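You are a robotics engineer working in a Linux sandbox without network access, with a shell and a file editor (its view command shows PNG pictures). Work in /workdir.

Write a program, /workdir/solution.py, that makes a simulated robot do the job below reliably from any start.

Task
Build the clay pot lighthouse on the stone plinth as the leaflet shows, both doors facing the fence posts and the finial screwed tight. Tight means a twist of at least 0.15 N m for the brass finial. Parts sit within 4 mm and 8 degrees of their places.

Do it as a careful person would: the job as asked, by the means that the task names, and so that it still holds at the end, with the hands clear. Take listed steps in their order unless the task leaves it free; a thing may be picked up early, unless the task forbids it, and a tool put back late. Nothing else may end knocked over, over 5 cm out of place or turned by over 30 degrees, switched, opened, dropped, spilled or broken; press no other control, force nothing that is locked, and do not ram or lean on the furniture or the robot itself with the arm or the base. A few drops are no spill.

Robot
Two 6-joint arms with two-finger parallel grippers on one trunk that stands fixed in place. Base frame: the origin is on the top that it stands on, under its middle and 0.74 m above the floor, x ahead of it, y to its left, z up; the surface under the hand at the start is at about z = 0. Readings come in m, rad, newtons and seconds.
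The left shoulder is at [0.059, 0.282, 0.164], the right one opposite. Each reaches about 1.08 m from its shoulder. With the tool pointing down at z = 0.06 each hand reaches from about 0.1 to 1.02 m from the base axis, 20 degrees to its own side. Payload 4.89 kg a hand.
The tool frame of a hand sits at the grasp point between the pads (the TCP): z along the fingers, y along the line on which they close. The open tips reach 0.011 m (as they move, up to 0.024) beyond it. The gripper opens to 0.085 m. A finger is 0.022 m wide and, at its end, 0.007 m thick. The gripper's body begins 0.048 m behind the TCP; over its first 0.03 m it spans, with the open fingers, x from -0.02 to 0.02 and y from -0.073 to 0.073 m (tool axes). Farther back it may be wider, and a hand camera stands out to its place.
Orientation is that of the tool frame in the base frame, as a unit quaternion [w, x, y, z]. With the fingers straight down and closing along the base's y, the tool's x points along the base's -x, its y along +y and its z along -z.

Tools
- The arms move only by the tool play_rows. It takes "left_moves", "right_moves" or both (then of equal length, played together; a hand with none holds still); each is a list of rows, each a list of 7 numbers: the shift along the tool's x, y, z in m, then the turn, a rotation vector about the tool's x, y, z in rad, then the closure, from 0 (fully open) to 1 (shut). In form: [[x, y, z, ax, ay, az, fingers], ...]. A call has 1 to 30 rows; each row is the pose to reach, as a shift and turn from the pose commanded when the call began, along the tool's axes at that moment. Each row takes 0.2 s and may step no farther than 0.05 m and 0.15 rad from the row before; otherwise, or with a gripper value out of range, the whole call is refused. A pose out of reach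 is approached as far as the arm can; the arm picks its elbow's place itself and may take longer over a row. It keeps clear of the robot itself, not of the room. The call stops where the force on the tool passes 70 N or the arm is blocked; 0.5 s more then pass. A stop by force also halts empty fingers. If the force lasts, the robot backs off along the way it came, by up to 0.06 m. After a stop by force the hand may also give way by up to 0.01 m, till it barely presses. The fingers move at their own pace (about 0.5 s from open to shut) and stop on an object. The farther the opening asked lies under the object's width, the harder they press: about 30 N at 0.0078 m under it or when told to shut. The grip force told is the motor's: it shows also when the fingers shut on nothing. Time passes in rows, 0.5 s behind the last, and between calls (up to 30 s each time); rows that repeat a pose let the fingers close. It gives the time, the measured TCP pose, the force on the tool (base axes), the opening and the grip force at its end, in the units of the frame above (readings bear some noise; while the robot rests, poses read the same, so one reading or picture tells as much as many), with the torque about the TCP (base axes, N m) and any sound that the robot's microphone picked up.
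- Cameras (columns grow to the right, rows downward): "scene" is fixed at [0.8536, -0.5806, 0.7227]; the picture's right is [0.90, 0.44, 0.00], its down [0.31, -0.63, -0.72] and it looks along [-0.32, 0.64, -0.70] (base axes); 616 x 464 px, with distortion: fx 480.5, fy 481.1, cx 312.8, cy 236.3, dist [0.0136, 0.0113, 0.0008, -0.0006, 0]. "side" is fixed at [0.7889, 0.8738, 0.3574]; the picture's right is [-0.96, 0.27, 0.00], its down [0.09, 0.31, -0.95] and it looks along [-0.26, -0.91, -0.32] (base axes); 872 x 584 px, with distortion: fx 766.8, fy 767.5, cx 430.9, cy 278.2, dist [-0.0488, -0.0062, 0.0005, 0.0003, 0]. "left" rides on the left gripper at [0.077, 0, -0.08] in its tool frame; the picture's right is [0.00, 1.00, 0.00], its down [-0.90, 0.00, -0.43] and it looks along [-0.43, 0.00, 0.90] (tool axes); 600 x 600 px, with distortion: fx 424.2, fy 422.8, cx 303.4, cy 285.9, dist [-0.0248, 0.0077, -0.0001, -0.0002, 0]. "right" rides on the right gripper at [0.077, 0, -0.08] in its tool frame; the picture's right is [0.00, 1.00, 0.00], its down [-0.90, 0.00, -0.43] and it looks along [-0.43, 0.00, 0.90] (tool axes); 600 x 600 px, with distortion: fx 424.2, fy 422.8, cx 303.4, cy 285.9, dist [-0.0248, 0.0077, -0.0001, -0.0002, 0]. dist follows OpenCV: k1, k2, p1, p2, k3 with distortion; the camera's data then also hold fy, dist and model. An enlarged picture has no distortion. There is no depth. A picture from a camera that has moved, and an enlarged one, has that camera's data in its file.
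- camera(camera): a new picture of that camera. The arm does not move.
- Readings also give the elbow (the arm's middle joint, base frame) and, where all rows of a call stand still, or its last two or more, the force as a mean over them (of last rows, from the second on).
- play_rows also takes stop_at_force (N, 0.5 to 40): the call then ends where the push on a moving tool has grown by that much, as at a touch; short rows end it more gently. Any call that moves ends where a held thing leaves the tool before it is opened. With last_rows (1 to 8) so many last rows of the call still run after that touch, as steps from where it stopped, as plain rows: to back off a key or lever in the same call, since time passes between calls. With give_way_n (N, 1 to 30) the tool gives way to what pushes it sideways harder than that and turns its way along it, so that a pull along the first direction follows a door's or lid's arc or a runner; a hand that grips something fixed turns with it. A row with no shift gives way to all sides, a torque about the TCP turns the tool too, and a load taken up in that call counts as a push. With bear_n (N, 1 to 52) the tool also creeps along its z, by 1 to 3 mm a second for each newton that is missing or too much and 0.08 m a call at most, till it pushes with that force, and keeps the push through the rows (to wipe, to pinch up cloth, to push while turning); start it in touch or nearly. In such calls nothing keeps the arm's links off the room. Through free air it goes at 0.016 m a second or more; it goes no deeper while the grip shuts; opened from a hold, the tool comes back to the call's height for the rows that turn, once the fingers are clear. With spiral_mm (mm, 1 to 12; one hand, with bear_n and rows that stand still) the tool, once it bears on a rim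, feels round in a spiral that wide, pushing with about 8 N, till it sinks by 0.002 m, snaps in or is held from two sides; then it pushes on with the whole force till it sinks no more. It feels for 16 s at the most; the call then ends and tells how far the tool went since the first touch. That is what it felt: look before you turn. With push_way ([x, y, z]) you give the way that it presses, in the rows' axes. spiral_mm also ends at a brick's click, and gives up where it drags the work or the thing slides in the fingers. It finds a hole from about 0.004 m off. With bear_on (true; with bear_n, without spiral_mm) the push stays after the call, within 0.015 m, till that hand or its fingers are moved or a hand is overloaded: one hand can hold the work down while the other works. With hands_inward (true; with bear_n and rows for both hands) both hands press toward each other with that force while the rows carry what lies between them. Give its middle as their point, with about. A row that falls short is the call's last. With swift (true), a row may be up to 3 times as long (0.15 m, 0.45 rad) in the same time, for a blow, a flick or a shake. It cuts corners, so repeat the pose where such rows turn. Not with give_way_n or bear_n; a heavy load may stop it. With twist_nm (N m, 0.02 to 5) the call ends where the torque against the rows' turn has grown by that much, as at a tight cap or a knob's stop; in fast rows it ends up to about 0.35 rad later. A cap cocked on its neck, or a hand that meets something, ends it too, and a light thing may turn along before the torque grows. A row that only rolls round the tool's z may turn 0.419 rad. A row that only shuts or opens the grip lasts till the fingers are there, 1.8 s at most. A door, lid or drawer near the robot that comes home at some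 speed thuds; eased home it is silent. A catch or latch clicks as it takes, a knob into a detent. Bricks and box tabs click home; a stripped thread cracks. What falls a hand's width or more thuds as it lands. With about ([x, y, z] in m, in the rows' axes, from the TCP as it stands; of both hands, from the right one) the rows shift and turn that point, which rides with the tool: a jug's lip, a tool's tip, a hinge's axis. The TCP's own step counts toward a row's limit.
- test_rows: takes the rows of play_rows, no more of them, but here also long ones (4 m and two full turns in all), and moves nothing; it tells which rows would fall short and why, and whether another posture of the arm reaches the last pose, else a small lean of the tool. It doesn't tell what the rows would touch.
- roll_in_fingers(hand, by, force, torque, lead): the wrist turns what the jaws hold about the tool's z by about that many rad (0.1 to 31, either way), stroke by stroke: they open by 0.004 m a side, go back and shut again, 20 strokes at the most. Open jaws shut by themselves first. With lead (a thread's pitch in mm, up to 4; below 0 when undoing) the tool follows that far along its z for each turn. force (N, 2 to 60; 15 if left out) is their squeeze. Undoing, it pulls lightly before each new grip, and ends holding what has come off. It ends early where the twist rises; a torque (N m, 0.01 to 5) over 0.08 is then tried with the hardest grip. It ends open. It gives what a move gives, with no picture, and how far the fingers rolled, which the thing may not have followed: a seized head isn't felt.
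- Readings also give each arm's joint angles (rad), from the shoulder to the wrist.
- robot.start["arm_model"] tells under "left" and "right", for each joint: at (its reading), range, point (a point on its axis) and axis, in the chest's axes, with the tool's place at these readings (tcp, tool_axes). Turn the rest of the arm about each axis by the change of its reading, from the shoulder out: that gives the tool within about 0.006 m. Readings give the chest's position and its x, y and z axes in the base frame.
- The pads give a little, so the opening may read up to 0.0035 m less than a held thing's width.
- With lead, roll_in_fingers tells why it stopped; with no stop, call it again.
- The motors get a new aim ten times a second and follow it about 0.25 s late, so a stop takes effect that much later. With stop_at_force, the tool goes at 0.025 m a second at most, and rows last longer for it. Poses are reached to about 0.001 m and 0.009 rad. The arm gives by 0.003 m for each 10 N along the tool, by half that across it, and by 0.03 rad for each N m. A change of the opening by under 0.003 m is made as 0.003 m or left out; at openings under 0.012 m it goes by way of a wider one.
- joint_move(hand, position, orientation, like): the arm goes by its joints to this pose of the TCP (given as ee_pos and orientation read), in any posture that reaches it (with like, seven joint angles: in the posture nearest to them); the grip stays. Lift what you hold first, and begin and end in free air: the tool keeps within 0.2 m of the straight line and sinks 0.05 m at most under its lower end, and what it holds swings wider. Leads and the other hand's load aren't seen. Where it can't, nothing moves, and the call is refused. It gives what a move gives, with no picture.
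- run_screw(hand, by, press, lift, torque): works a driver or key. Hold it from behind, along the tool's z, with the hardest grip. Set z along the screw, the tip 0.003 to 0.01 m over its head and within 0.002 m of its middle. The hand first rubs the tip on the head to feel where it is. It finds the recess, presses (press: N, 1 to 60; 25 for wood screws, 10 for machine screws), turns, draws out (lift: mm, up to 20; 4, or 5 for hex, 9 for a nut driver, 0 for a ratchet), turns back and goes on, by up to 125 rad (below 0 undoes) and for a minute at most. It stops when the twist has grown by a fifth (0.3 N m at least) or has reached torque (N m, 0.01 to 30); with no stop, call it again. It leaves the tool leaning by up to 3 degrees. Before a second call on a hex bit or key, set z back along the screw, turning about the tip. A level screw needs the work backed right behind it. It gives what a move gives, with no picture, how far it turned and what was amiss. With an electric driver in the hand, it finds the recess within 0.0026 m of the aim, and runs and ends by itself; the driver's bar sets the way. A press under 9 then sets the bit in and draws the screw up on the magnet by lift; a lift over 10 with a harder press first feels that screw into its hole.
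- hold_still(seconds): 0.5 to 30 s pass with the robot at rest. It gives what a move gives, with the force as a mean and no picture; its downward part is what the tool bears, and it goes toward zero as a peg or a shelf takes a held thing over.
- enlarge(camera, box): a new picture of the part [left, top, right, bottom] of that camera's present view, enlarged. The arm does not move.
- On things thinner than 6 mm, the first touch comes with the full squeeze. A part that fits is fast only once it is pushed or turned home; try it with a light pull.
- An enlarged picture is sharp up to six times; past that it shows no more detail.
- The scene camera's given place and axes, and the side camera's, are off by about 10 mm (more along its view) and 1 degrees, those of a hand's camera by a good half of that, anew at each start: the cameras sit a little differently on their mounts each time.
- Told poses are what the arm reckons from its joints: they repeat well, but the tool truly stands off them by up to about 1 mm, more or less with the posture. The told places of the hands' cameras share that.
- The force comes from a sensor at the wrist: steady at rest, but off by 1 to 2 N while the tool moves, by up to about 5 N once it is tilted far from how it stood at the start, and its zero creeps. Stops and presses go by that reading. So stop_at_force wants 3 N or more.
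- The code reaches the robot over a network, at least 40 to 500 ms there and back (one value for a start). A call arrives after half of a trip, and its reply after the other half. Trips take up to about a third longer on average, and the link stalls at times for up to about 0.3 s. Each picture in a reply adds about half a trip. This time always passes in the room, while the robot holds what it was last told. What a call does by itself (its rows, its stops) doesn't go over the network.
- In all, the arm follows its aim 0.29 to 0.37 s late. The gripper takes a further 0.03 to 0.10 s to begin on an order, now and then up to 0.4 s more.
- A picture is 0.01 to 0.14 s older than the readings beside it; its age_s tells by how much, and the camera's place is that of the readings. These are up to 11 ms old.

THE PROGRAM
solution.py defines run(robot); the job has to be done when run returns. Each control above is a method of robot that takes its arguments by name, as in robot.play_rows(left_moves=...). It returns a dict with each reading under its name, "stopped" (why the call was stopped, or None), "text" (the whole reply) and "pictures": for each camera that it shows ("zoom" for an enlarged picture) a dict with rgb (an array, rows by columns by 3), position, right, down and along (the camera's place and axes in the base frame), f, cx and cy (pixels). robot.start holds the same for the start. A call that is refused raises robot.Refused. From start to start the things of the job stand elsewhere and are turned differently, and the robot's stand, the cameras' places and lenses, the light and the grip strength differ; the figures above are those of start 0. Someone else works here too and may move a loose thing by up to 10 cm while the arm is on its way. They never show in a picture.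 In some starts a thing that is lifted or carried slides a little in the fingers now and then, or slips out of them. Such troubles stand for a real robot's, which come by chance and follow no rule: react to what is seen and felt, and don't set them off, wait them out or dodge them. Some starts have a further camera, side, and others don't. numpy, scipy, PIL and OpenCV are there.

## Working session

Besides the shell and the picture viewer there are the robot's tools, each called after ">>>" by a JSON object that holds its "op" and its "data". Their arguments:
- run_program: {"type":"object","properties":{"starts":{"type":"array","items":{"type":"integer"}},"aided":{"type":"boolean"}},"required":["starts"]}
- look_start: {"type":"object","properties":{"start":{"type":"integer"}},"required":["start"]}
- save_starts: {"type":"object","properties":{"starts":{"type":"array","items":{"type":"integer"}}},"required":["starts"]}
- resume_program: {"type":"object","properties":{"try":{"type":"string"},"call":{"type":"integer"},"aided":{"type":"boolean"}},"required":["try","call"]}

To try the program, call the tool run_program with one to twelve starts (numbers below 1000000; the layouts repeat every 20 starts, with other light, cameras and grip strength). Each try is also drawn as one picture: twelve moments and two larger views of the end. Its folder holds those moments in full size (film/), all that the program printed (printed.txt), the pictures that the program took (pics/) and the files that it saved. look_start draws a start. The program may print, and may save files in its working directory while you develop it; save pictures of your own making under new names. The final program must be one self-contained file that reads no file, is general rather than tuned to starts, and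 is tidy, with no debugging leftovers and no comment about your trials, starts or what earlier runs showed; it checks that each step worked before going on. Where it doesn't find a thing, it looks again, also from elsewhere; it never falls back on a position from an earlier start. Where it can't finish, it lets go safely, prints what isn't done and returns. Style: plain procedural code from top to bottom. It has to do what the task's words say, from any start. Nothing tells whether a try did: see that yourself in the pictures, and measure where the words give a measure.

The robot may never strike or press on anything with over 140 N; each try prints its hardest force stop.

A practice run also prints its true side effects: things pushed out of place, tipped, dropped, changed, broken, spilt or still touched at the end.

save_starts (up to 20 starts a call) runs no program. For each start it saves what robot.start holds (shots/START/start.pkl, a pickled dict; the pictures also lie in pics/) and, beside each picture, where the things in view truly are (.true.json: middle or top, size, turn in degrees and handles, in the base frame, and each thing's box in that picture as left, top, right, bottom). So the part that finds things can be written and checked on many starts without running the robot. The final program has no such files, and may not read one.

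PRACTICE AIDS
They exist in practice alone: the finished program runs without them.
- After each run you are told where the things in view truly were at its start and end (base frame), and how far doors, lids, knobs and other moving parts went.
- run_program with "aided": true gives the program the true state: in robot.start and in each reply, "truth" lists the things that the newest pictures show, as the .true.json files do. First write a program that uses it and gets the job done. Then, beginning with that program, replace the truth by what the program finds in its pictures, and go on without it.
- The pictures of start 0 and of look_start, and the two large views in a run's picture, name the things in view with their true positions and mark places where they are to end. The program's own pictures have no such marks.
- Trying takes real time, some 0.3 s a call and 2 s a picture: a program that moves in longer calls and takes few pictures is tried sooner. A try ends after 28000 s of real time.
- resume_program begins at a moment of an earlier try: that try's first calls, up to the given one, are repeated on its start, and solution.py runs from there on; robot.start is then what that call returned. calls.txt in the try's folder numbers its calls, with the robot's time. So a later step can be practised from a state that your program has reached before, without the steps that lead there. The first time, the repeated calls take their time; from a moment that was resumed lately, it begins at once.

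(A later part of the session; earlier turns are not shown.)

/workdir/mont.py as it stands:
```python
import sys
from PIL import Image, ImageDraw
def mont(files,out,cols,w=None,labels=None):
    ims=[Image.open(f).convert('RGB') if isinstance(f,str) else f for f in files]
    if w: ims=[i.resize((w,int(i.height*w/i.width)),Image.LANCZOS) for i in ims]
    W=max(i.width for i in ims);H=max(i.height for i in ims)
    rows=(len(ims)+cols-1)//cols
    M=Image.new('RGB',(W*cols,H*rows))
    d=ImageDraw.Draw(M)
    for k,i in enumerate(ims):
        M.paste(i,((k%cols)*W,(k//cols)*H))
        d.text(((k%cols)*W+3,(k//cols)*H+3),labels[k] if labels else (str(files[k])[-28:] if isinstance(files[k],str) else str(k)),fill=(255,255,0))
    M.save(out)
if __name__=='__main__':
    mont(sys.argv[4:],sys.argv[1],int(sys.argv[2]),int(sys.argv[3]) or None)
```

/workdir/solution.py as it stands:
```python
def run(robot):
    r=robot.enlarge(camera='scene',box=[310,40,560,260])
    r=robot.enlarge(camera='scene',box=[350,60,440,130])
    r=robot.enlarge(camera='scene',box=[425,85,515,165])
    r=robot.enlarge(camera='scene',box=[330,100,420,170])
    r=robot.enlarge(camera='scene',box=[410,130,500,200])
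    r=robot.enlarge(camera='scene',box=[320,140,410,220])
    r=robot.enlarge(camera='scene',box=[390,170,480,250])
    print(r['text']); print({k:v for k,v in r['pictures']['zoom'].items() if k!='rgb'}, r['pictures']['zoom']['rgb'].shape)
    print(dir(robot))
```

View /tmp/a.png

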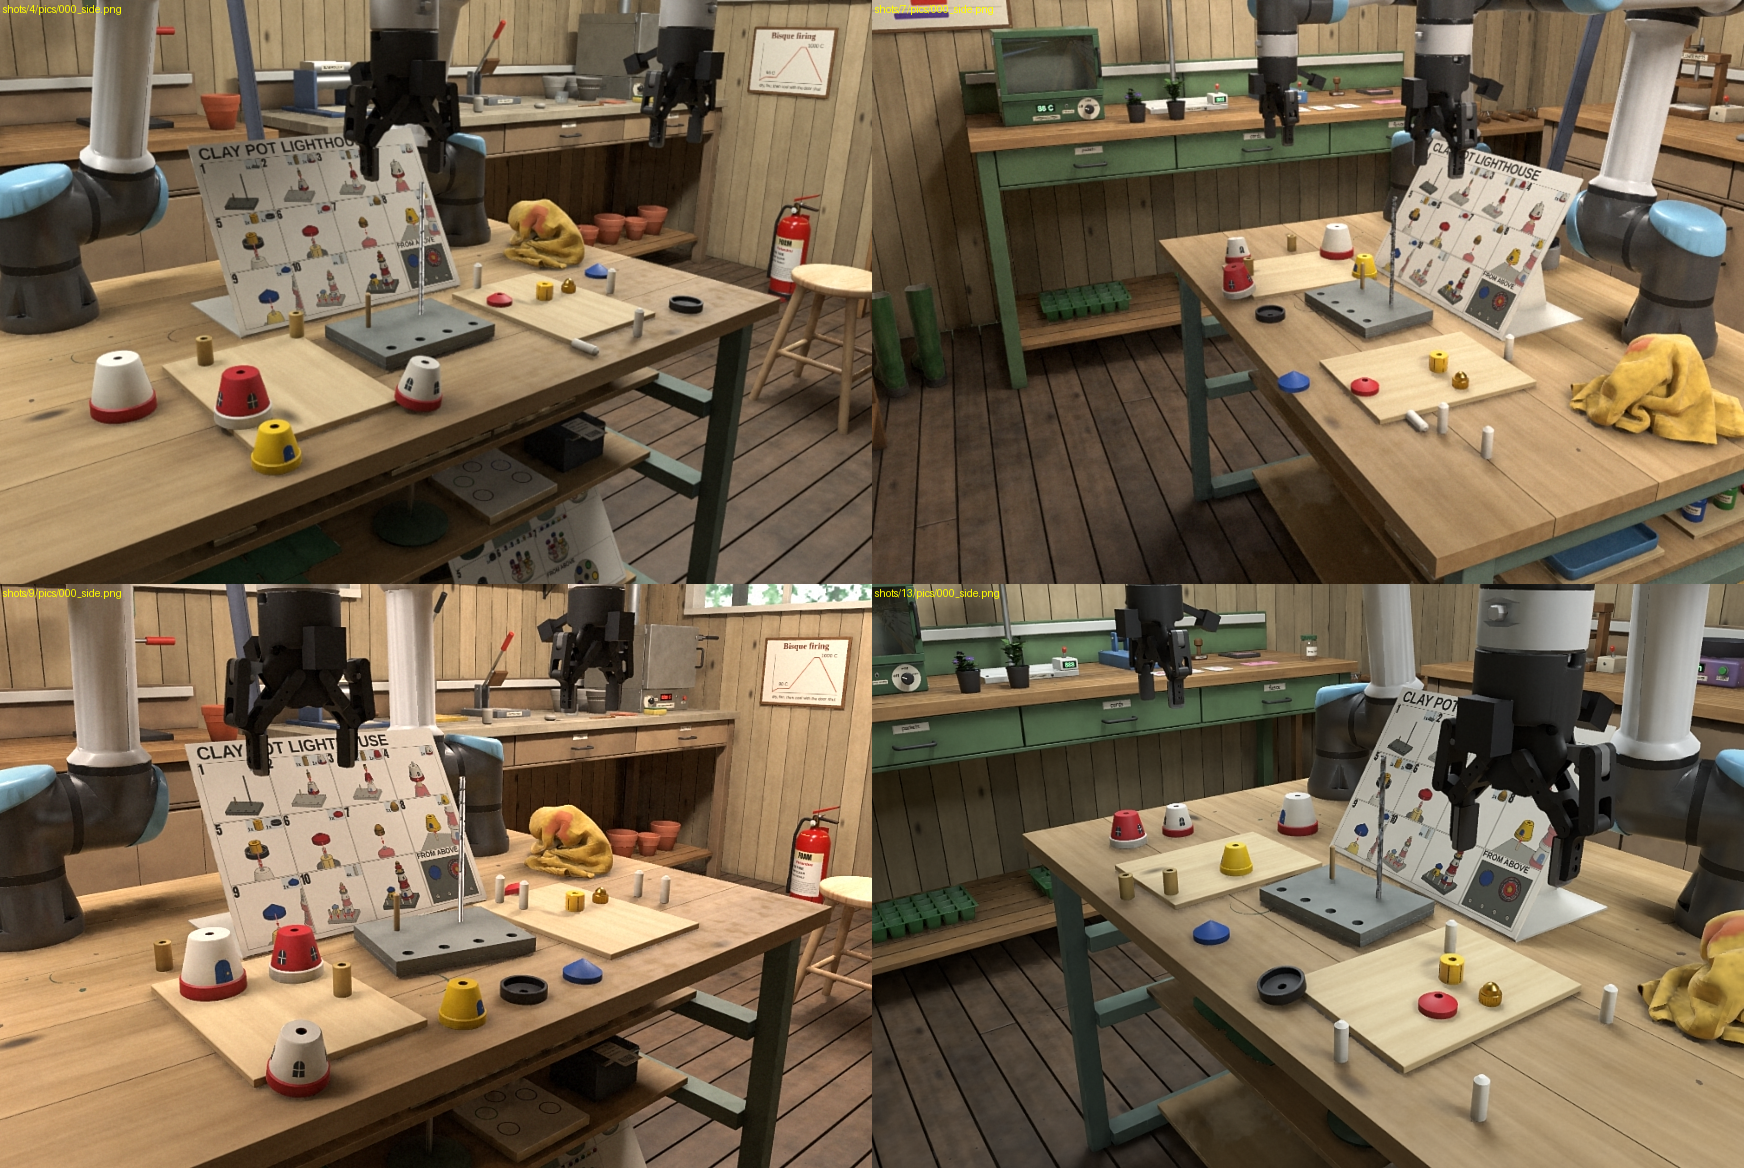

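```bash
mkdir -p /workdir/dev; cd /workdir; cat > dev/base.py <<'E'
import time, pickle
import numpy as np, cv2
from scipy.spatial.transform import Rotation as Rot
np.set_printoptions(precision=4,suppress=True,linewidth=160)
S={}
def note(r):
    S['last']=r
    return r
def pose(h):
    r=S['last'];q=r[h+'_orientation']
    return np.array(r[h+'_ee_pos'],float),Rot.from_quat([q[1],q[2],q[3],q[0]]).as_matrix()
def orient(az,tilt,flip=False):
    """az: heading of the fingers, tilt from vertical; camera below/behind unless flip"""
    R=Rot.from_euler('z',az).as_matrix()@Rot.from_euler('y',np.pi-tilt).as_matrix()
    return R@np.diag([-1,-1,1]) if flip else R
def move(h,p,R,c=None,step=0.04,turn=0.13,**kw):
    p0,R0=pose(h)
    if c is None: c=S.get('c'+h,0)
    S['c'+h]=c
    d=R0.T@(np.array(p)-p0); w=Rot.from_matrix(R0.T@R).as_rotvec()
    n=int(max(1,np.ceil(np.linalg.norm(d)/step),np.ceil(np.linalg.norm(w)/turn)))
    assert n<=30,n
    rows=[[*map(float,d*k/n),*map(float,w*k/n),float(c)] for k in range(1,n+1)]
    t=time.time()
    r=note(S['robot'].play_rows(**{h+'_moves':rows},**kw))
    p1,R1=pose(h)
    print('move',h,n,'t',r['time'],'real %.1f'%(time.time()-t),'err',(p1-p)*1000,'rot',Rot.from_matrix(R1@R.T).as_rotvec(),'F',r[h+'_contact_force'],'w',r[h+'_width'],r[h+'_grasp_force'],'q',r[h+'_joint angles'],r['stopped'],list(r.get('pictures',{})))
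    return r
def proj(pic,P):
    P=np.asarray(P,float)-pic['position']
    z=P@pic['along']
    return np.stack([pic['cx']+pic['f']*(P@pic['right'])/z,pic['cy']+pic.get('fy',pic['f'])*(P@pic['down'])/z],-1),z
def zoom_at(cam,pic,P,rad):
    uv,z=proj(pic,P);r=pic['f']*rad/z
    H,W=pic['rgb'].shape[:2]
    box=[max(0,uv[0]-r*W/H),max(0,uv[1]-r),min(W,uv[0]+r*W/H),min(H,uv[1]+r)]
    t=time.time()
    o=S['robot'].enlarge(camera=cam,box=[int(b) for b in box])
    print('zoom',cam,box,o['text'][-100:],'real %.1f'%(time.time()-t))
    return o['pictures']['zoom']
E
cat dev/base.py > solution.py; cat >> solution.py <<'E'
def run(robot):
    import os,sys
    print(os.getcwd(),sys.path,os.listdir('.'),os.cpu_count())
    S['robot']=robot; note(robot.start)
    side=robot.start['pictures']['side']
    print(robot.start.get('truth'))
    p=np.array([0.66,0.45,0.22])
    for az in (-0.2,-0.2+np.pi/2,-0.2-np.pi/2):
        r=move('left',p,orient(az if az>-1 else 0,0))
        if az<-1: r=move('left',p,orient(az,0),c=0.75)
        zoom_at('side',side,p+[0,0,0.06],0.1)
    print(r['text']); print(r.keys())
    for c in (0,0.1,0.25,0.5,0.75,0.9,1,0):
        move('left',p,orient(az,0),c=c)
    r=robot.camera(camera='left'); print(r['text'],r.keys())
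E
```

```text
(no output)
```

>>> {"op": "run_program", "data": {"starts": [0], "aided": true}}

```text
start 0: the program ran to its end; ended at 22 s after 16 calls; force stops 0; side effects: none; picture: runs/004_start0/film.png
truly, at the start (base frame, m): stone plinth middle [0.466, 0.029, 0.112], turned 91.0 degrees; white tower pot middle [0.292, -0.249, 0.033], turned -128.0 degrees; cane spacer middle [0.568, -0.346, 0.018], turned -46.0 degrees; red tower pot middle [0.502, -0.145, 0.037], turned 91.0 degrees; cane spacer middle [0.367, -0.107, 0.027], turned -79.0 degrees; small tower pot middle [0.612, -0.227, 0.035], turned 69.0 degrees; gallery saucer middle [0.632, 0.082, 0.007], turned -144.0 degrees; lantern bead middle [0.472, 0.303, 0.022], turned 91.0 degrees; lantern roof middle [0.533, 0.423, 0.008], turned 57.0 degrees; cottage pot middle [0.495, -0.28, 0.03], turned 72.0 degrees; cottage roof middle [0.61, 0.421, 0.017], turned 177.0 degrees; fence post middle [0.382, 0.371, 0.031], turned 17.0 degrees; fence post middle [0.615, 0.167, 0.022], turned 57.0 degrees; fence post middle [0.673, 0.286, 0.022], turned -18.0 degrees; fence post middle [0.658, 0.187, 0.022], turned -132.0 degrees; brass finial middle [0.471, 0.363, 0.021], turned 91.0 degrees
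truly, at the end (base frame, m): stone plinth middle [0.466, 0.029, 0.112], turned 91.0 degrees; white tower pot middle [0.292, -0.249, 0.033], turned -128.0 degrees; cane spacer middle [0.568, -0.346, 0.018], turned -46.0 degrees; red tower pot middle [0.502, -0.145, 0.037], turned 91.0 degrees; cane spacer middle [0.367, -0.107, 0.027], turned -79.0 degrees; small tower pot middle [0.612, -0.227, 0.035], turned 69.0 degrees; gallery saucer middle [0.632, 0.082, 0.007], turned -144.0 degrees; lantern bead middle [0.472, 0.303, 0.022], turned 91.0 degrees; lantern roof middle [0.533, 0.423, 0.008], turned 57.0 degrees; cottage pot middle [0.495, -0.28, 0.03], turned 72.0 degrees; cottage roof middle [0.61, 0.421, 0.017], turned 177.0 degrees; fence post middle [0.382, 0.371, 0.031], turned 17.0 degrees; fence post middle [0.615, 0.167, 0.022], turned 57.0 degrees; fence post middle [0.673, 0.286, 0.022], turned -18.0 degrees; fence post middle [0.658, 0.187, 0.022], turned -132.0 degrees; brass finial middle [0.471, 0.363, 0.021], turned 91.0 degrees
.01, -0.01, -0.01]
left_width: 0.0218
left_grasp_force: 0.1
left_joint angles: [-0.276, 0.262, 0.0, 1.6, 1.862, 1.571, -2.044]
left_elbow: [0.168, 0.4431, 0.574]
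right_ee_pos: [0.5249, -0.1983, 0.3219]
right_orientation: [0.0, 0.001, 1.0, 0.0]
right_contact_force: [-0.2, -0.2, 0.0]
right_wrist_torque: [0.04, -0.03, 0.0]
right_width: 0.0851
right_grasp_force: 0.0
right_joint angles: [0.182, 0.014, 0.0, 1.621, 1.635, 1.571, 0.182]
right_elbow: [0.064, -0.412, 0.589]
left joints allow a turn about the tool's z of: [0.873, -5.061]
chest position: [-0.0001, 0.0001, 0.1641]
chest axes: [[1.0, 0.0, 0.0], [0.0, 1.0, 0.0], [0.0, 0.0, 1.0]]
dict_keys(['stopped', 'text', 'time', 'left_ee_pos', 'left_orientation', 'left_contact_force', 'left_wrist_torque', 'left_width', 'left_grasp_force', 'left_joint angles', 'left_elbow', 'right_ee_pos', 'right_orientation', 'right_contact_force', 'right_wrist_torque', 'right_width', 'right_grasp_force', 'right_joint angles', 'right_elbow', "left joints allow a turn about the tool's z of", 'chest position', 'chest axes', 'truth', 'pictures'])
move left 1 t 13.5 real 1.7 err [0.1 0.2 0.8] rot [ 0.     -0.     -0.0054] F [0.4, 0.2, 0.6] w 0.0851 0.1 q [-0.276, 0.262, 0.0, 1.599, 1.861, 1.571, -2.051] None []
move left 1 t 15.1 real 1.9 err [ 0.   0.2 -0.4] rot [ 0.     -0.      0.0046] F [0.3, 0.3, 0.4] w 0.0762 0.0 q [-0.276, 0.262, 0.0, 1.6, 1.862, 1.571, -2.042] None []
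move left 1 t 16.0 real 1.0 err [ 0.   0.2 -0.4] rot [ 0.     -0.      0.0046] F [0.1, 0.2, 0.5] w 0.0644 0.0 q [-0.276, 0.262, 0.0, 1.6, 1.862, 1.571, -2.042] None []
move left 1 t 16.8 real 1.2 err [-0.2  0.1  0.5] rot [ 0.     -0.     -0.0041] F [-0.1, -0.5, 0.1] w 0.0425 0.1 q [-0.276, 0.262, 0.0, 1.599, 1.861, 1.571, -2.051] None []
move left 1 t 18.3 real 1.6 err [ 0.5 -0.9 -0.2] rot [ 0.     -0.     -0.0041] F [0.1, 0.0, -0.1] w 0.0211 0.1 q [-0.274, 0.264, 0.0, 1.599, 1.862, 1.571, -2.049] None []
move left 1 t 19.8 real 1.8 err [-0.1  0.  -0.4] rot [ 0.     -0.      0.0046] F [-0.2, 0.0, 0.1] w 0.0089 0.0 q [-0.276, 0.262, 0.0, 1.6, 1.862, 1.571, -2.042] None []
move left 1 t 20.6 real 0.8 err [0.  0.  0.6] rot [ 0.     -0.      0.0046] F [0.0, 0.0, -0.3] w 0.0 24.0 q [-0.276, 0.262, 0.0, 1.599, 1.861, 1.571, -2.042] None []
move left 1 t 22.1 real 1.6 err [-0.1  0.2 -0.4] rot [ 0.     -0.     -0.0082] F [0.1, -0.4, 0.0] w 0.0851 0.0 q [-0.276, 0.262, 0.0, 1.6, 1.862, 1.571, -2.053] None []
taken dict_keys(['stopped', 'text', 'taken', 'truth', 'pictures'])
```

```bash
cd /workdir; cut -c1-400 runs/004_start0/printed.txt | head -14; ls runs/004_start0/pics; python3 mont.py /tmp/a.png 2 0 runs/004_start0/pics/*zoom*.png
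```

```text
[{'name': 'stone plinth', 'centre': [0.466, 0.029, 0.112], 'size': [0.2, 0.15, 0.224], 'yaw': 91.0, 'tilt': 0, 'foot_top_z': [0.0, 0.224]}, {'name': 'white tower pot', 'centre': [0.292, -0.249, 0.033], 'size': [0.076, 0.076, 0.066], 'yaw': -128.0, 'tilt': 0, 'foot_top_z': [0.0, 0.066]}, {'name': 'cane spacer', 'centre': [0.568, -0.346, 0.018], 'size': [0.021, 0.021, 0.036], 'yaw': -46.0, 'tilt': 0
move left 6 t 1.9 real 2.7 err [ 0.2  0.2 -0.6] rot [-0.0018  0.0022 -0.0023] F [-0.1, 0.0, 0.3] w 0.0851 0.0 q [-0.276, 0.264, 0.0, 1.597, 1.859, 1.571, -0.476] None []
zoom side [np.float64(187.6479625634003), 0, np.float64(703.1602270701717), np.float64(330.6004867512501)] 1.67 times; it has an f, cx and cy of its own real 3.5
move left 13 t 5.3 real 4.8 err [ 0.  -0.2  1. ] rot [0.0044 0.001  0.0031] F [0.3, -0.4, 0.2] w 0.0851 0.1 q [-0.272, 0.262, 0.0, 1.597, 1.859, 1.574, 1.1] None []
zoom side [np.float64(187.6479625634003), 0, np.float64(703.1602270701717), np.float64(330.6004867512501)] 1.67 times; it has an f, cx and cy of its own real 2.9
move left 11 t 8.4 real 3.5 err [ 0.  -0.2 -0.1] rot [-0.006 -0.002 -0.004] F [0.4, 0.1, -0.1] w 0.0851 0.0 q [-0.278, 0.262, 0.0, 1.6, 1.861, 1.566, -0.279] None []
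move left 14 t 11.8 real 4.8 err [-0.2  0.2 -0.5] rot [ 0.     -0.      0.0031] F [-0.1, -0.1, 0.5] w 0.0218 0.1 q [-0.276, 0.262, 0.0, 1.6, 1.862, 1.571, -2.044] None []
zoom side [np.float64(187.6479625634003), 0, np.float64(703.1602270701717), np.float64(330.6004867512501)] 1.67 times; it has an f, cx and cy of its own real 2.3
time: 11.8
left_ee_pos: [0.6598, 0.4502, 0.2195]
left_orientation: [0.0, 0.773, 0.634, 0.0]
left_contact_force: [-0.1, -0.1, 0.5]
left_wrist_torque: [-0.01, -0.01, -0.01]
000_left.json
000_left.png
000_right.json
000_right.png
000_scene.json
000_scene.png
000_side.json
000_side.png
002_zoom.json
002_zoom.png
005_zoom.json
005_zoom.png
009_zoom.json
009_zoom.png
019_left.json
019_left.png
```

View /tmp/a.png

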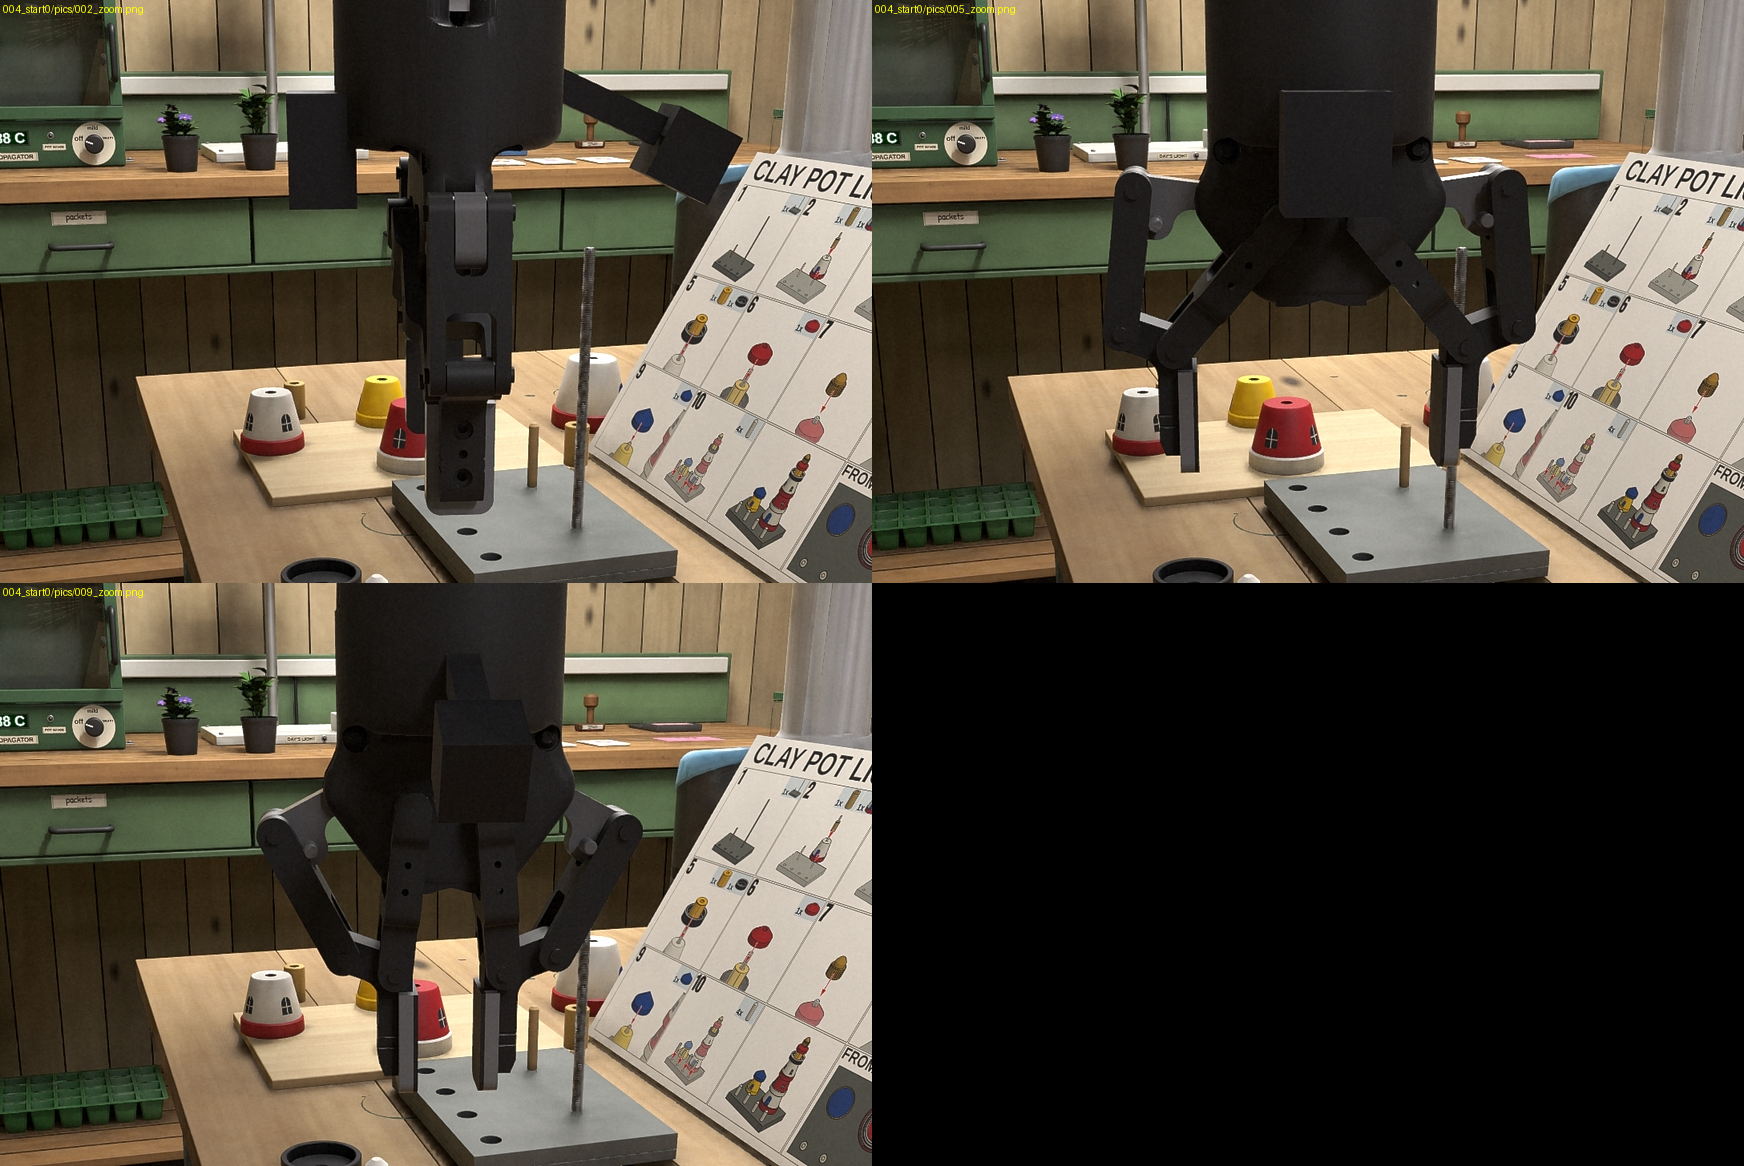

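```bash
cd /workdir; cat >> dev/base.py <<'E'
LOG=[]
def snap(h,tag=''):
    r=S['robot'].camera(camera=h)
    pic=dict(r['pictures'][h]); pic['tool']=pose(h); pic['hand']=h; pic['tag']=tag; pic['width']=S['last'][h+'_width']; pic['q']=S['last'][h+'_joint angles']
    LOG.append(pic)
    return pic
def dump():
    pickle.dump((S['robot'].start,LOG),open('log.pkl','wb'))
CAM=np.array([0.077,0,-0.08]); ALONG=np.array([-0.4307,0,0.9025])
def aim(h,target,az,tilt,dist,flip=False,off=0.0):
    R=orient(np.radians(az),np.radians(tilt),flip)
    d=ALONG*np.cos(off)+np.array([0.9025,0,0.4307])*np.sin(off)
    return move(h,np.array(target)-R@(CAM+d*dist),R)
E
cat dev/base.py > solution.py; cat >> solution.py <<'E'
def run(robot):
    S['robot']=robot; note(robot.start)
    t0=time.time(); print('start',t0)
    move('left',[0.40,0.62,0.40],orient(0,0))
    for h,s in (('right',-1),('left',1)):
        y0=0.04
        for tgt,az,tilt,dist in (((0.46,0.30,0),0,-10,0.52),((0.47,0.26,0),-80,0,0.50),((0.48,0.15,0),-50,-22,0.50),((0.47,0.16,0),-30,25,0.52),((0.47,0.28,0),70,0,0.52)):
            aim(h,(tgt[0],y0+s*tgt[1],0),az*s,tilt,dist,off=0.15)
            snap(h)
        move(h,[0.40,s*0.62,0.40],orient(0,0))
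    dump(); print('end',time.time(),time.time()-t0)
E
```

```text
(no output)
```

>>> {"op": "run_program", "data": {"starts": [0,4,16,10]}}

```text
start 0: the program ran to its end; ended at 37 s after 23 calls; force stops 0; side effects: none; picture: runs/005_start0/film.png
truly, at the start (base frame, m): stone plinth middle [0.466, 0.029, 0.112], turned 91.0 degrees; white tower pot middle [0.292, -0.249, 0.033], turned -128.0 degrees; cane spacer middle [0.568, -0.346, 0.018], turned -46.0 degrees; red tower pot middle [0.502, -0.145, 0.037], turned 91.0 degrees; cane spacer middle [0.367, -0.107, 0.027], turned -79.0 degrees; small tower pot middle [0.612, -0.227, 0.035], turned 69.0 degrees; gallery saucer middle [0.632, 0.082, 0.007], turned -144.0 degrees; lantern bead middle [0.472, 0.303, 0.022], turned 91.0 degrees; lantern roof middle [0.533, 0.423, 0.008], turned 57.0 degrees; cottage pot middle [0.495, -0.28, 0.03], turned 72.0 degrees; cottage roof middle [0.61, 0.421, 0.017], turned 177.0 degrees; fence post middle [0.382, 0.371, 0.031], turned 17.0 degrees; fence post middle [0.615, 0.167, 0.022], turned 57.0 degrees; fence post middle [0.673, 0.286, 0.022], turned -18.0 degrees; fence post middle [0.658, 0.187, 0.022], turned -132.0 degrees; brass finial middle [0.471, 0.363, 0.021], turned 91.0 degrees
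truly, at the end (base frame, m): stone plinth middle [0.466, 0.029, 0.112], turned 91.0 degrees; white tower pot middle [0.292, -0.249, 0.033], turned -128.0 degrees; cane spacer middle [0.568, -0.346, 0.018], turned -46.0 degrees; red tower pot middle [0.502, -0.145, 0.037], turned 91.0 degrees; cane spacer middle [0.367, -0.107, 0.027], turned -79.0 degrees; small tower pot middle [0.612, -0.227, 0.035], turned 69.0 degrees; gallery saucer middle [0.632, 0.082, 0.007], turned -144.0 degrees; lantern bead middle [0.472, 0.303, 0.022], turned 91.0 degrees; lantern roof middle [0.533, 0.423, 0.008], turned 57.0 degrees; cottage pot middle [0.495, -0.28, 0.03], turned 72.0 degrees; cottage roof middle [0.61, 0.421, 0.017], turned 177.0 degrees; fence post middle [0.382, 0.371, 0.031], turned 17.0 degrees; fence post middle [0.615, 0.167, 0.022], turned 57.0 degrees; fence post middle [0.673, 0.286, 0.022], turned -18.0 degrees; fence post middle [0.658, 0.187, 0.022], turned -132.0 degrees; brass finial middle [0.471, 0.363, 0.021], turned 91.0 degrees
start 1798120959.9990757
move left 10 t 2.7 real 3.4 err [-0.4  0.3 -0.3] rot [-0.004 -0.004 -0.002] F [0.2, -0.4, 0.3] w 0.0851 0.0 q [-0.881, -0.274, 0.0, 1.669, 1.393, 1.567, -0.883] None []
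move right 4 t 4.2 real 3.2 err [-0.8092  0.1     0.0386] rot [-0.0002 -0.0043 -0.002 ] F [0.0, -0.3, -0.1] w 0.0851 0.2 q [0.059, -0.075, 0.0, 1.408, 1.166, 1.56, 0.059] None []
move right 11 t 7.2 real 6.4 err [ 0.6945 -0.3427  0.1355] rot [-0.0067  0.0048  0.0004] F [0.0, -0.1, -0.2] w 0.0851 0.0 q [-0.002, -0.208, 0.0, 1.621, 1.41, 1.576, -1.4] None []
move right 7 t 9.5 real 4.7 err [-0.5996  1.3348  0.8832] rot [ 0.0045 -0.0066  0.0004] F [0.4, -0.5, -0.8] w 0.0851 0.1 q [0.503, 0.531, 0.0, 0.716, 0.894, 1.707, -0.346] None []
move right 9 t 12.2 real 5.8 err [-0.2652 -1.7012  1.9254] rot [0.0045 0.0034 0.0039] F [-0.2, 0.6, 0.2] w 0.0851 0.1 q [-0.093, -1.009, 0.0, 2.206, 1.559, 1.319, -0.572] None []
move right 14 t 15.9 real 12.8 err [ 0.5182  0.0641 -0.399 ] rot [-0.0026  0.0067 -0.0009] F [0.0, -0.7, -0.1] w 0.0851 0.0 q [0.279, -0.105, 0.0, 1.489, 1.377, 1.571, 1.503] None []
move right 12 t 19.1 real 6.5 err [-0.1 -0.2 -0.9] rot [ 0.002 -0.002 -0.002] F [-0.3, -0.2, -0.3] w 0.0851 0.1 q [-0.881, -0.274, 0.0, 1.67, 1.396, 1.567, -0.88] None []
move left 8 t 21.6 real 4.6 err [ 0.0908 -0.7     0.7386] rot [ 0.002  -0.0023 -0.0002] F [-1.0, -0.5, 0.1] w 0.0851 0.1 q [-0.122, -0.12, 0.0, 1.449, 1.155, 1.593, -0.12] None []
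move left 11 t 24.6 real 3.5 err [ 0.0945  0.5427 -0.0645] rot [-0.0002  0.0028  0.0024] F [0.3, -0.1, 0.6] w 0.0851 0.0 q [-0.211, -0.255, 0.0, 1.66, 1.401, 1.571, -1.604] None []
move left 7 t 27.0 real 2.1 err [-0.6996 -0.3348  0.1832] rot [ 0.0004  0.0002 -0.0027] F [-1.6, -1.1, 1.2] w 0.0851 0.1 q [0.393, 0.379, 0.0, 0.948, 0.983, 1.747, -0.454] None []
move left 9 t 30.2 real 3.7 err [ 9.9348 -6.7988  0.9254] rot [ 0.0155  0.0227 -0.0135] F [3.1, 0.8, -0.3] w 0.0851 0.0 q [-0.927, -1.152, 0.0, 2.101, 0.998, 1.164, -1.454] None []
move left 14 t 33.9 real 4.3 err [-0.5818 -0.2641  0.801 ] rot [0.0005 0.0028 0.0009] F [0.2, 0.2, 0.4] w 0.0851 0.0 q [0.093, -0.202, 0.0, 1.567, 1.365, 1.573, 1.316] None []
move left 10 t 36.7 real 3.0 err [-0.1  1.  -0.2] rot [-0.004 -0.002  0.002] F [0.6, 0.0, 0.2] w 0.0851 0.0 q [-0.883, -0.274, 0.0, 1.669, 1.395, 1.567, -0.881] None []
end 1798121047.4395037 87.4404284954071

start 4: the program ran to its end; ended at 39 s after 23 calls; force stops 0; side effects: none; picture: runs/005_start4/film.png
truly, at the start (base frame, m): stone plinth middle [0.47, -0.017, 0.112], turned 91.0 degrees; white tower pot middle [0.446, -0.426, 0.033], turned 178.0 degrees; cane spacer middle [0.382, -0.156, 0.027], turned 52.0 degrees; red tower pot middle [0.564, -0.327, 0.037], turned 44.0 degrees; cane spacer middle [0.396, -0.301, 0.027], turned -22.0 degrees; small tower pot middle [0.648, -0.135, 0.03], turned -33.0 degrees; gallery saucer middle [0.64, 0.426, 0.007], turned 56.0 degrees; lantern bead middle [0.48, 0.255, 0.022], turned 90.0 degrees; lantern roof middle [0.453, 0.178, 0.017], turned -61.0 degrees; cottage pot middle [0.663, -0.338, 0.021], turned 99.0 degrees; cottage roof middle [0.429, 0.454, 0.012], turned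 -69.0 degrees; fence post middle [0.37, 0.204, 0.031], turned 53.0 degrees; fence post middle [0.511, 0.39, 0.022], turned 174.0 degrees; fence post middle [0.661, 0.149, 0.007], turned 90.0 degrees; fence post middle [0.668, 0.258, 0.022], turned 139.0 degrees; brass finial middle [0.48, 0.315, 0.021], turned 90.0 degrees
truly, at the end (base frame, m): stone plinth middle [0.47, -0.017, 0.112], turned 91.0 degrees; white tower pot middle [0.446, -0.426, 0.033], turned 178.0 degrees; cane spacer middle [0.382, -0.156, 0.027], turned 52.0 degrees; red tower pot middle [0.564, -0.327, 0.037], turned 44.0 degrees; cane spacer middle [0.396, -0.301, 0.027], turned -22.0 degrees; small tower pot middle [0.648, -0.135, 0.03], turned -33.0 degrees; gallery saucer middle [0.64, 0.426, 0.007], turned 56.0 degrees; lantern bead middle [0.48, 0.255, 0.022], turned 90.0 degrees; lantern roof middle [0.453, 0.178, 0.017], turned -61.0 degrees; cottage pot middle [0.663, -0.338, 0.021], turned 99.0 degrees; cottage roof middle [0.429, 0.454, 0.012], turned -69.0 degrees; fence post middle [0.37, 0.204, 0.031], turned 53.0 degrees; fence post middle [0.511, 0.39, 0.022], turned 174.0 degrees; fence post middle [0.661, 0.149, 0.007], turned 90.0 degrees; fence post middle [0.668, 0.258, 0.022], turned 139.0 degrees; brass finial middle [0.48, 0.315, 0.021], turned 90.0 degrees
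start 1798120960.7828717
move left 11 t 3.1 real 2.6 err [-0.3  0.  -0.1] rot [-0.004  0.    -0.   ] F [0.1, -0.9, -0.2] w 0.0852 0.0 q [-0.88, -0.272, 0.0, 1.667, 1.391, 1.569, -0.88] None []
move right 7 t 5.2 real 2.3 err [-0.6092 -0.4    -0.5614] rot [ 0.004  -0.0043 -0.0003] F [0.3, -1.2, -0.1] w 0.0852 0.0 q [0.056, -0.075, 0.0, 1.412, 1.168, 1.559, 0.056] None []
move right 11 t 8.3 real 3.2 err [0.6945 0.0573 0.5355] rot [0.0002 0.0028 0.0004] F [0.4, 0.0, 0.0] w 0.0852 0.1 q [-0.003, -0.208, 0.0, 1.621, 1.408, 1.571, -1.4] None []
move right 7 t 10.6 real 2.8 err [-0.8996  0.2348 -1.1168] rot [-0.0078  0.0011  0.0016] F [0.3, -0.7, 0.8] w 0.0852 0.0 q [0.504, 0.538, 0.0, 0.712, 0.883, 1.712, -0.342] None []
move right 9 t 13.3 real 3.1 err [ 0.0348  0.5988 -1.4746] rot [ 0.0043  0.0017 -0.0028] F [0.6, -1.1, -0.6] w 0.0852 0.0 q [-0.065, -1.004, 0.0, 2.218, 1.583, 1.332, -0.539] None []
move right 14 t 17.0 real 4.1 err [ 0.0182 -0.3359  1.401 ] rot [ 0.      0.     -0.0037] F [0.3, -0.5, 0.3] w 0.0852 0.2 q [0.279, -0.11, 0.0, 1.489, 1.381, 1.571, 1.504] None []
move right 12 t 20.2 real 3.6 err [1.4 0.  0.2] rot [0.002 0.002 0.006] F [0.6, -0.7, 0.8] w 0.0852 0.0 q [-0.874, -0.269, 0.0, 1.663, 1.393, 1.573, -0.881] None []
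move left 8 t 22.6 real 2.6 err [ 0.0908 -0.3    -0.2614] rot [ 0.0062 -0.0043  0.0015] F [-1.0, 0.2, 1.0] w 0.0852 0.1 q [-0.12, -0.122, 0.0, 1.452, 1.161, 1.597, -0.119] None []
move left 11 t 25.6 real 2.4 err [-0.2055  0.4427 -0.3645] rot [-0.0056 -0.0005 -0.0032] F [0.2, -0.4, 0.3] w 0.0852 0.1 q [-0.213, -0.258, 0.0, 1.662, 1.403, 1.566, -1.613] None []
move left 7 t 28.8 real 3.5 err [0.9004 0.6652 0.0832] rot [-0.0033  0.0063 -0.0013] F [-1.3, -1.3, 0.7] w 0.0852 0.0 q [0.389, 0.384, 0.0, 0.941, 0.977, 1.742, -0.456] None []
move left 9 t 32.1 real 3.6 err [ 9.0348 -6.8988  2.0254] rot [ 0.0208  0.0177 -0.0054] F [2.2, 0.6, -1.1] w 0.0852 0.0 q [-0.941, -1.161, 0.0, 2.096, 0.988, 1.164, -1.463] None []
move left 14 t 35.7 real 3.4 err [-0.2818 -0.5641 -0.599 ] rot [ 0.0044  0.0007 -0.0063] F [-0.7, 0.1, -0.8] w 0.0852 0.0 q [0.096, -0.201, 0.0, 1.569, 1.367, 1.574, 1.312] None []
move left 10 t 38.8 real 3.3 err [-1.  -0.1 -1. ] rot [-0.002  0.004  0.006] F [0.1, -0.5, 0.2] w 0.0852 0.0 q [-0.88, -0.274, 0.0, 1.67, 1.393, 1.573, -0.874] None []
end 1798121029.4693248 68.68645358085632

start 16: the program ran to its end; ended at 36 s after 23 calls; force stops 0; side effects: none; picture: runs/005_start16/film.png
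truly, at the start (base frame, m): stone plinth middle [0.473, 0.005, 0.112], turned 79.0 degrees; white tower pot middle [0.34, -0.326, 0.038], turned -78.0 degrees; cane spacer middle [0.668, -0.112, 0.018], turned -40.0 degrees; red tower pot middle [0.658, -0.316, 0.033], turned 37.0 degrees; cane spacer middle [0.515, -0.198, 0.027], turned 60.0 degrees; small tower pot middle [0.614, -0.205, 0.035], turned -84.0 degrees; gallery saucer middle [0.637, 0.139, 0.013], turned -61.0 degrees; lantern bead middle [0.494, 0.264, 0.022], turned 87.0 degrees; lantern roof middle [0.46, 0.433, 0.008], turned -76.0 degrees; cottage pot middle [0.494, -0.374, 0.027], turned -14.0 degrees; cottage roof middle [0.285, 0.3, 0.012], turned -150.0 degrees; fence post middle [0.649, -0.006, 0.022], turned 178.0 degrees; fence post middle [0.345, 0.283, 0.022], turned -93.0 degrees; fence post middle [0.554, 0.22, 0.031], turned -147.0 degrees; fence post middle [0.681, 0.316, 0.022], turned -13.0 degrees; brass finial middle [0.498, 0.324, 0.021], turned 87.0 degrees
truly, at the end (base frame, m): stone plinth middle [0.473, 0.005, 0.112], turned 79.0 degrees; white tower pot middle [0.34, -0.326, 0.038], turned -78.0 degrees; cane spacer middle [0.668, -0.112, 0.018], turned -40.0 degrees; red tower pot middle [0.658, -0.316, 0.033], turned 37.0 degrees; cane spacer middle [0.515, -0.198, 0.027], turned 60.0 degrees; small tower pot middle [0.614, -0.205, 0.035], turned -84.0 degrees; gallery saucer middle [0.637, 0.139, 0.013], turned -61.0 degrees; lantern bead middle [0.494, 0.264, 0.022], turned 87.0 degrees; lantern roof middle [0.46, 0.433, 0.008], turned -76.0 degrees; cottage pot middle [0.494, -0.374, 0.027], turned -14.0 degrees; cottage roof middle [0.285, 0.3, 0.012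], turned -150.0 degrees; fence post middle [0.649, -0.006, 0.022], turned 178.0 degrees; fence post middle [0.345, 0.283, 0.022], turned -93.0 degrees; fence post middle [0.554, 0.22, 0.031], turned -147.0 degrees; fence post middle [0.681, 0.316, 0.022], turned -13.0 degrees; brass finial middle [0.498, 0.324, 0.021], turned 87.0 degrees
start 1798120956.8885145
move left 11 t 2.9 real 2.8 err [-0.8  0.5 -0.2] rot [-0.004 -0.002 -0.002] F [0.1, -0.5, 0.0] w 0.0851 0.0 q [-0.883, -0.274, 0.0, 1.669, 1.393, 1.567, -0.883] None []
move right 3 t 4.1 real 1.2 err [-0.3092 -0.3     0.1386] rot [-0.002  -0.0064  0.0002] F [-0.8, 0.1, 0.1] w 0.0851 0.1 q [0.059, -0.073, 0.0, 1.408, 1.168, 1.562, 0.058] None []
move right 11 t 7.1 real 2.3 err [-0.0055  0.0573  0.1355] rot [ 0.0048  0.0067 -0.0024] F [-0.6, -0.2, 0.1] w 0.0851 0.0 q [-0.007, -0.209, 0.0, 1.623, 1.407, 1.566, -1.401] None []
move right 7 t 9.4 real 2.5 err [-0.2996  0.6348 -1.4168] rot [-0.0028  0.0017  0.0055] F [-0.5, 0.3, 0.0] w 0.0851 0.1 q [0.503, 0.532, 0.0, 0.717, 0.89, 1.709, -0.349] None []
move right 9 t 11.9 real 2.5 err [-0.6652  0.6988 -0.3746] rot [-0.0018 -0.0089 -0.0002] F [1.3, 0.4, 0.3] w 0.0851 0.1 q [-0.058, -1.009, 0.0, 2.22, 1.592, 1.337, -0.539] None []
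move right 14 t 15.5 real 3.0 err [ 1.0182 -0.8359 -1.099 ] rot [ 0.003   0.0077 -0.0037] F [-0.3, 0.0, -0.2] w 0.0851 0.1 q [0.274, -0.106, 0.0, 1.492, 1.379, 1.566, 1.499] None []
move right 12 t 18.8 real 2.6 err [ 0.1 -0.2  0.7] rot [ 0.002 -0.006  0.006] F [-0.9, 0.6, 0.9] w 0.0851 0.1 q [-0.881, -0.276, 0.0, 1.667, 1.395, 1.567, -0.887] None []
move left 8 t 21.0 real 2.7 err [ 0.2908 -0.1    -0.0614] rot [0.0062 0.0037 0.0015] F [0.1, -0.2, 0.4] w 0.0851 0.1 q [-0.12, -0.117, 0.0, 1.447, 1.154, 1.597, -0.119] None []
move left 11 t 24.0 real 3.0 err [ 0.2945  0.2427 -0.2645] rot [-0.0072  0.0008 -0.0032] F [0.6, -0.6, 0.8] w 0.0851 0.1 q [-0.215, -0.257, 0.0, 1.66, 1.4, 1.564, -1.614] None []
move left 7 t 26.3 real 2.5 err [ 0.1004 -0.1348  0.1832] rot [ 0.0025 -0.0055 -0.0011] F [-0.2, 0.0, 0.2] w 0.0851 0.0 q [0.394, 0.377, 0.0, 0.951, 0.99, 1.751, -0.449] None []
move left 9 t 29.4 real 3.6 err [ 8.0348 -6.3988  1.7254] rot [ 0.0116  0.0177 -0.0117] F [1.4, -0.9, 0.3] w 0.0851 0.1 q [-1.063, -1.183, 0.0, 2.075, 0.881, 1.155, -1.599] None []
move left 14 t 33.1 real 3.7 err [ 0.1182  0.5359 -0.499 ] rot [0.0033 0.0023 0.0064] F [-0.1, 0.0, 0.1] w 0.0851 0.0 q [0.094, -0.201, 0.0, 1.569, 1.367, 1.576, 1.321] None []
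move left 10 t 35.8 real 3.2 err [-0.6  0.6 -1.4] rot [-0.008 -0.004 -0.002] F [0.4, 0.0, 0.2] w 0.0851 0.2 q [-0.885, -0.274, 0.0, 1.67, 1.393, 1.562, -0.887] None []
end 1798121021.6462588 64.7577452659607

start 10: the program ran to its end; ended at 33 s after 23 calls; force stops 0; side effects: none; picture: runs/005_start10/film.png
truly, at the start (base frame, m): stone plinth middle [0.404, 0.084, 0.112], turned 97.0 degrees; white tower pot middle [0.357, -0.244, 0.042], turned -144.0 degrees; cane spacer middle [0.576, -0.023, 0.018], turned -80.0 degrees; red tower pot middle [0.565, 0.135, 0.028], turned -41.0 degrees; cane spacer middle [0.624, 0.01, 0.018], turned 116.0 degrees; small tower pot middle [0.477, -0.143, 0.035], turned -50.0 degrees; gallery saucer middle [0.502, 0.375, 0.016], turned 168.0 degrees; lantern bead middle [0.441, 0.34, 0.022], turned 85.0 degrees; lantern roof middle [0.277, 0.395, 0.008], turned -88.0 degrees; cottage pot middle [0.566, -0.327, 0.021], turned 122.0 degrees; cottage roof middle [0.57, 0.238, 0.021], turned 46.0 degrees; fence post middle [0.565, 0.473, 0.022], turned 75.0 degrees; fence post middle [0.629, 0.36, 0.022], turned 154.0 degrees; fence post middle [0.566, 0.328, 0.031], turned 105.0 degrees; fence post middle [0.481, 0.494, 0.022], turned -22.0 degrees; brass finial middle [0.447, 0.4, 0.021], turned 85.0 degrees
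truly, at the end (base frame, m): stone plinth middle [0.404, 0.084, 0.112], turned 97.0 degrees; white tower pot middle [0.357, -0.244, 0.042], turned -144.0 degrees; cane spacer middle [0.576, -0.023, 0.018], turned -80.0 degrees; red tower pot middle [0.565, 0.135, 0.028], turned -41.0 degrees; cane spacer middle [0.624, 0.01, 0.018], turned 116.0 degrees; small tower pot middle [0.477, -0.143, 0.035], turned -50.0 degrees; gallery saucer middle [0.502, 0.375, 0.016], turned 168.0 degrees; lantern bead middle [0.441, 0.34, 0.022], turned 85.0 degrees; lantern roof middle [0.277, 0.395, 0.008], turned -88.0 degrees; cottage pot middle [0.566, -0.327, 0.021], turned 122.0 degrees; cottage roof middle [0.57, 0.238, 0.021], turned 46.0 degrees; fence post middle [0.565, 0.473, 0.022], turned 75.0 degrees; fence post middle [0.629, 0.36, 0.022], turned 154.0 degrees; fence post middle [0.566, 0.328, 0.031], turned 105.0 degrees; fence post middle [0.481, 0.494, 0.022], turned -22.0 degrees; brass finial middle [0.447, 0.4, 0.021], turned 85.0 degrees
start 1798120961.0008447
move left 6 t 2.0 real 1.8 err [-0.2  0.   0.4] rot [0.004 0.002 0.   ] F [0.4, 0.2, 1.3] w 0.0852 0.1 q [2.958, -1.356, 0.0, 1.215, -0.141, 1.567, 2.958] None []
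move right 7 t 4.4 real 2.2 err [-0.5092 -0.3     0.3386] rot [ 0.     -0.0043  0.    ] F [0.8, -0.8, -0.2] w 0.0852 0.0 q [0.058, -0.073, 0.0, 1.407, 1.164, 1.56, 0.056] None []
move right 11 t 8.2 real 3.4 err [-0.0055 -0.3427 -0.2645] rot [0.0002 0.0028 0.0004] F [-0.2, 0.1, -0.4] w 0.0852 0.0 q [-0.005, -0.211, 0.0, 1.627, 1.412, 1.569, -1.401] None []
move right 7 t 11.2 real 2.7 err [0.4004 1.2348 0.2832] rot [ 0.0004 -0.0015  0.0029] F [0.6, -1.1, -1.4] w 0.0852 0.1 q [0.503, 0.538, 0.0, 0.707, 0.885, 1.707, -0.349] None []
move right 9 t 14.8 real 2.8 err [-0.7652  0.2988  0.3254] rot [ 0.0006  0.0003 -0.0032] F [0.0, 0.2, 1.1] w 0.0852 0.0 q [-0.066, -1.005, 0.0, 2.215, 1.578, 1.332, -0.543] None []
move right 14 t 19.1 real 4.6 err [-0.1818 -0.1359  0.101 ] rot [ 0.0011  0.0016 -0.0037] F [0.2, -0.6, -0.3] w 0.0852 0.2 q [0.278, -0.11, 0.0, 1.492, 1.381, 1.569, 1.504] None []
move right 12 t 23.1 real 2.9 err [ 1.8 -0.4  1. ] rot [-0.     0.004  0.002] F [-0.3, -0.6, 0.2] w 0.0852 0.0 q [-0.873, -0.267, 0.0, 1.66, 1.391, 1.573, -0.876] None []
move left 8 t 24.2 real 6.0 err [-59.3092 278.5    -24.3614] rot [ 0.     -0.1745  0.    ] F [0.0, 0.4, 0.5] w 0.0852 0.1 q [2.962, -1.358, 0.0, 1.22, -0.14, 1.571, 2.962] None []
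move left 11 t 26.1 real 1.7 err [-57.3055 250.4427   2.3355] rot [-0.0022  0.0075  1.3863] F [0.3, -0.3, 0.8] w 0.0852 0.0 q [2.958, -1.356, 0.0, 1.21, -0.141, 1.578, 2.95] None []
move left 13 t 27.9 real 1.2 err [-134.2996  493.6652    5.5832] rot [-0.173  -0.3518  0.8531] F [0.3, -0.4, 0.3] w 0.0852 0.0 q [2.958, -1.356, 0.0, 1.21, -0.141, 1.578, 2.95] None []
move left 9 t 29.7 real 1.9 err [140.5348 293.5012  52.6254] rot [0.1068 0.4216 0.4955] F [0.3, 0.1, -1.0] w 0.0852 0.0 q [2.96, -1.36, 0.0, 1.223, -0.138, 1.583, 2.943] None []
move left 10 t 31.5 real 1.5 err [-45.1818 365.2359 -17.999 ] rot [-0.008  -0.0108 -1.2297] F [0.0, -0.2, -0.3] w 0.0852 0.1 q [2.96, -1.36, 0.0, 1.223, -0.138, 1.583, 2.953] None []
move left 1 t 33.3 real 1.6 err [ 0.4 -0.5  0.6] rot [0. 0. 0.] F [0.0, 0.1, -0.1] w 0.0852 0.1 q [2.958, -1.356, 0.0, 1.213, -0.143, 1.571, 2.958] None []
end 1798121021.212955 60.21211099624634
```

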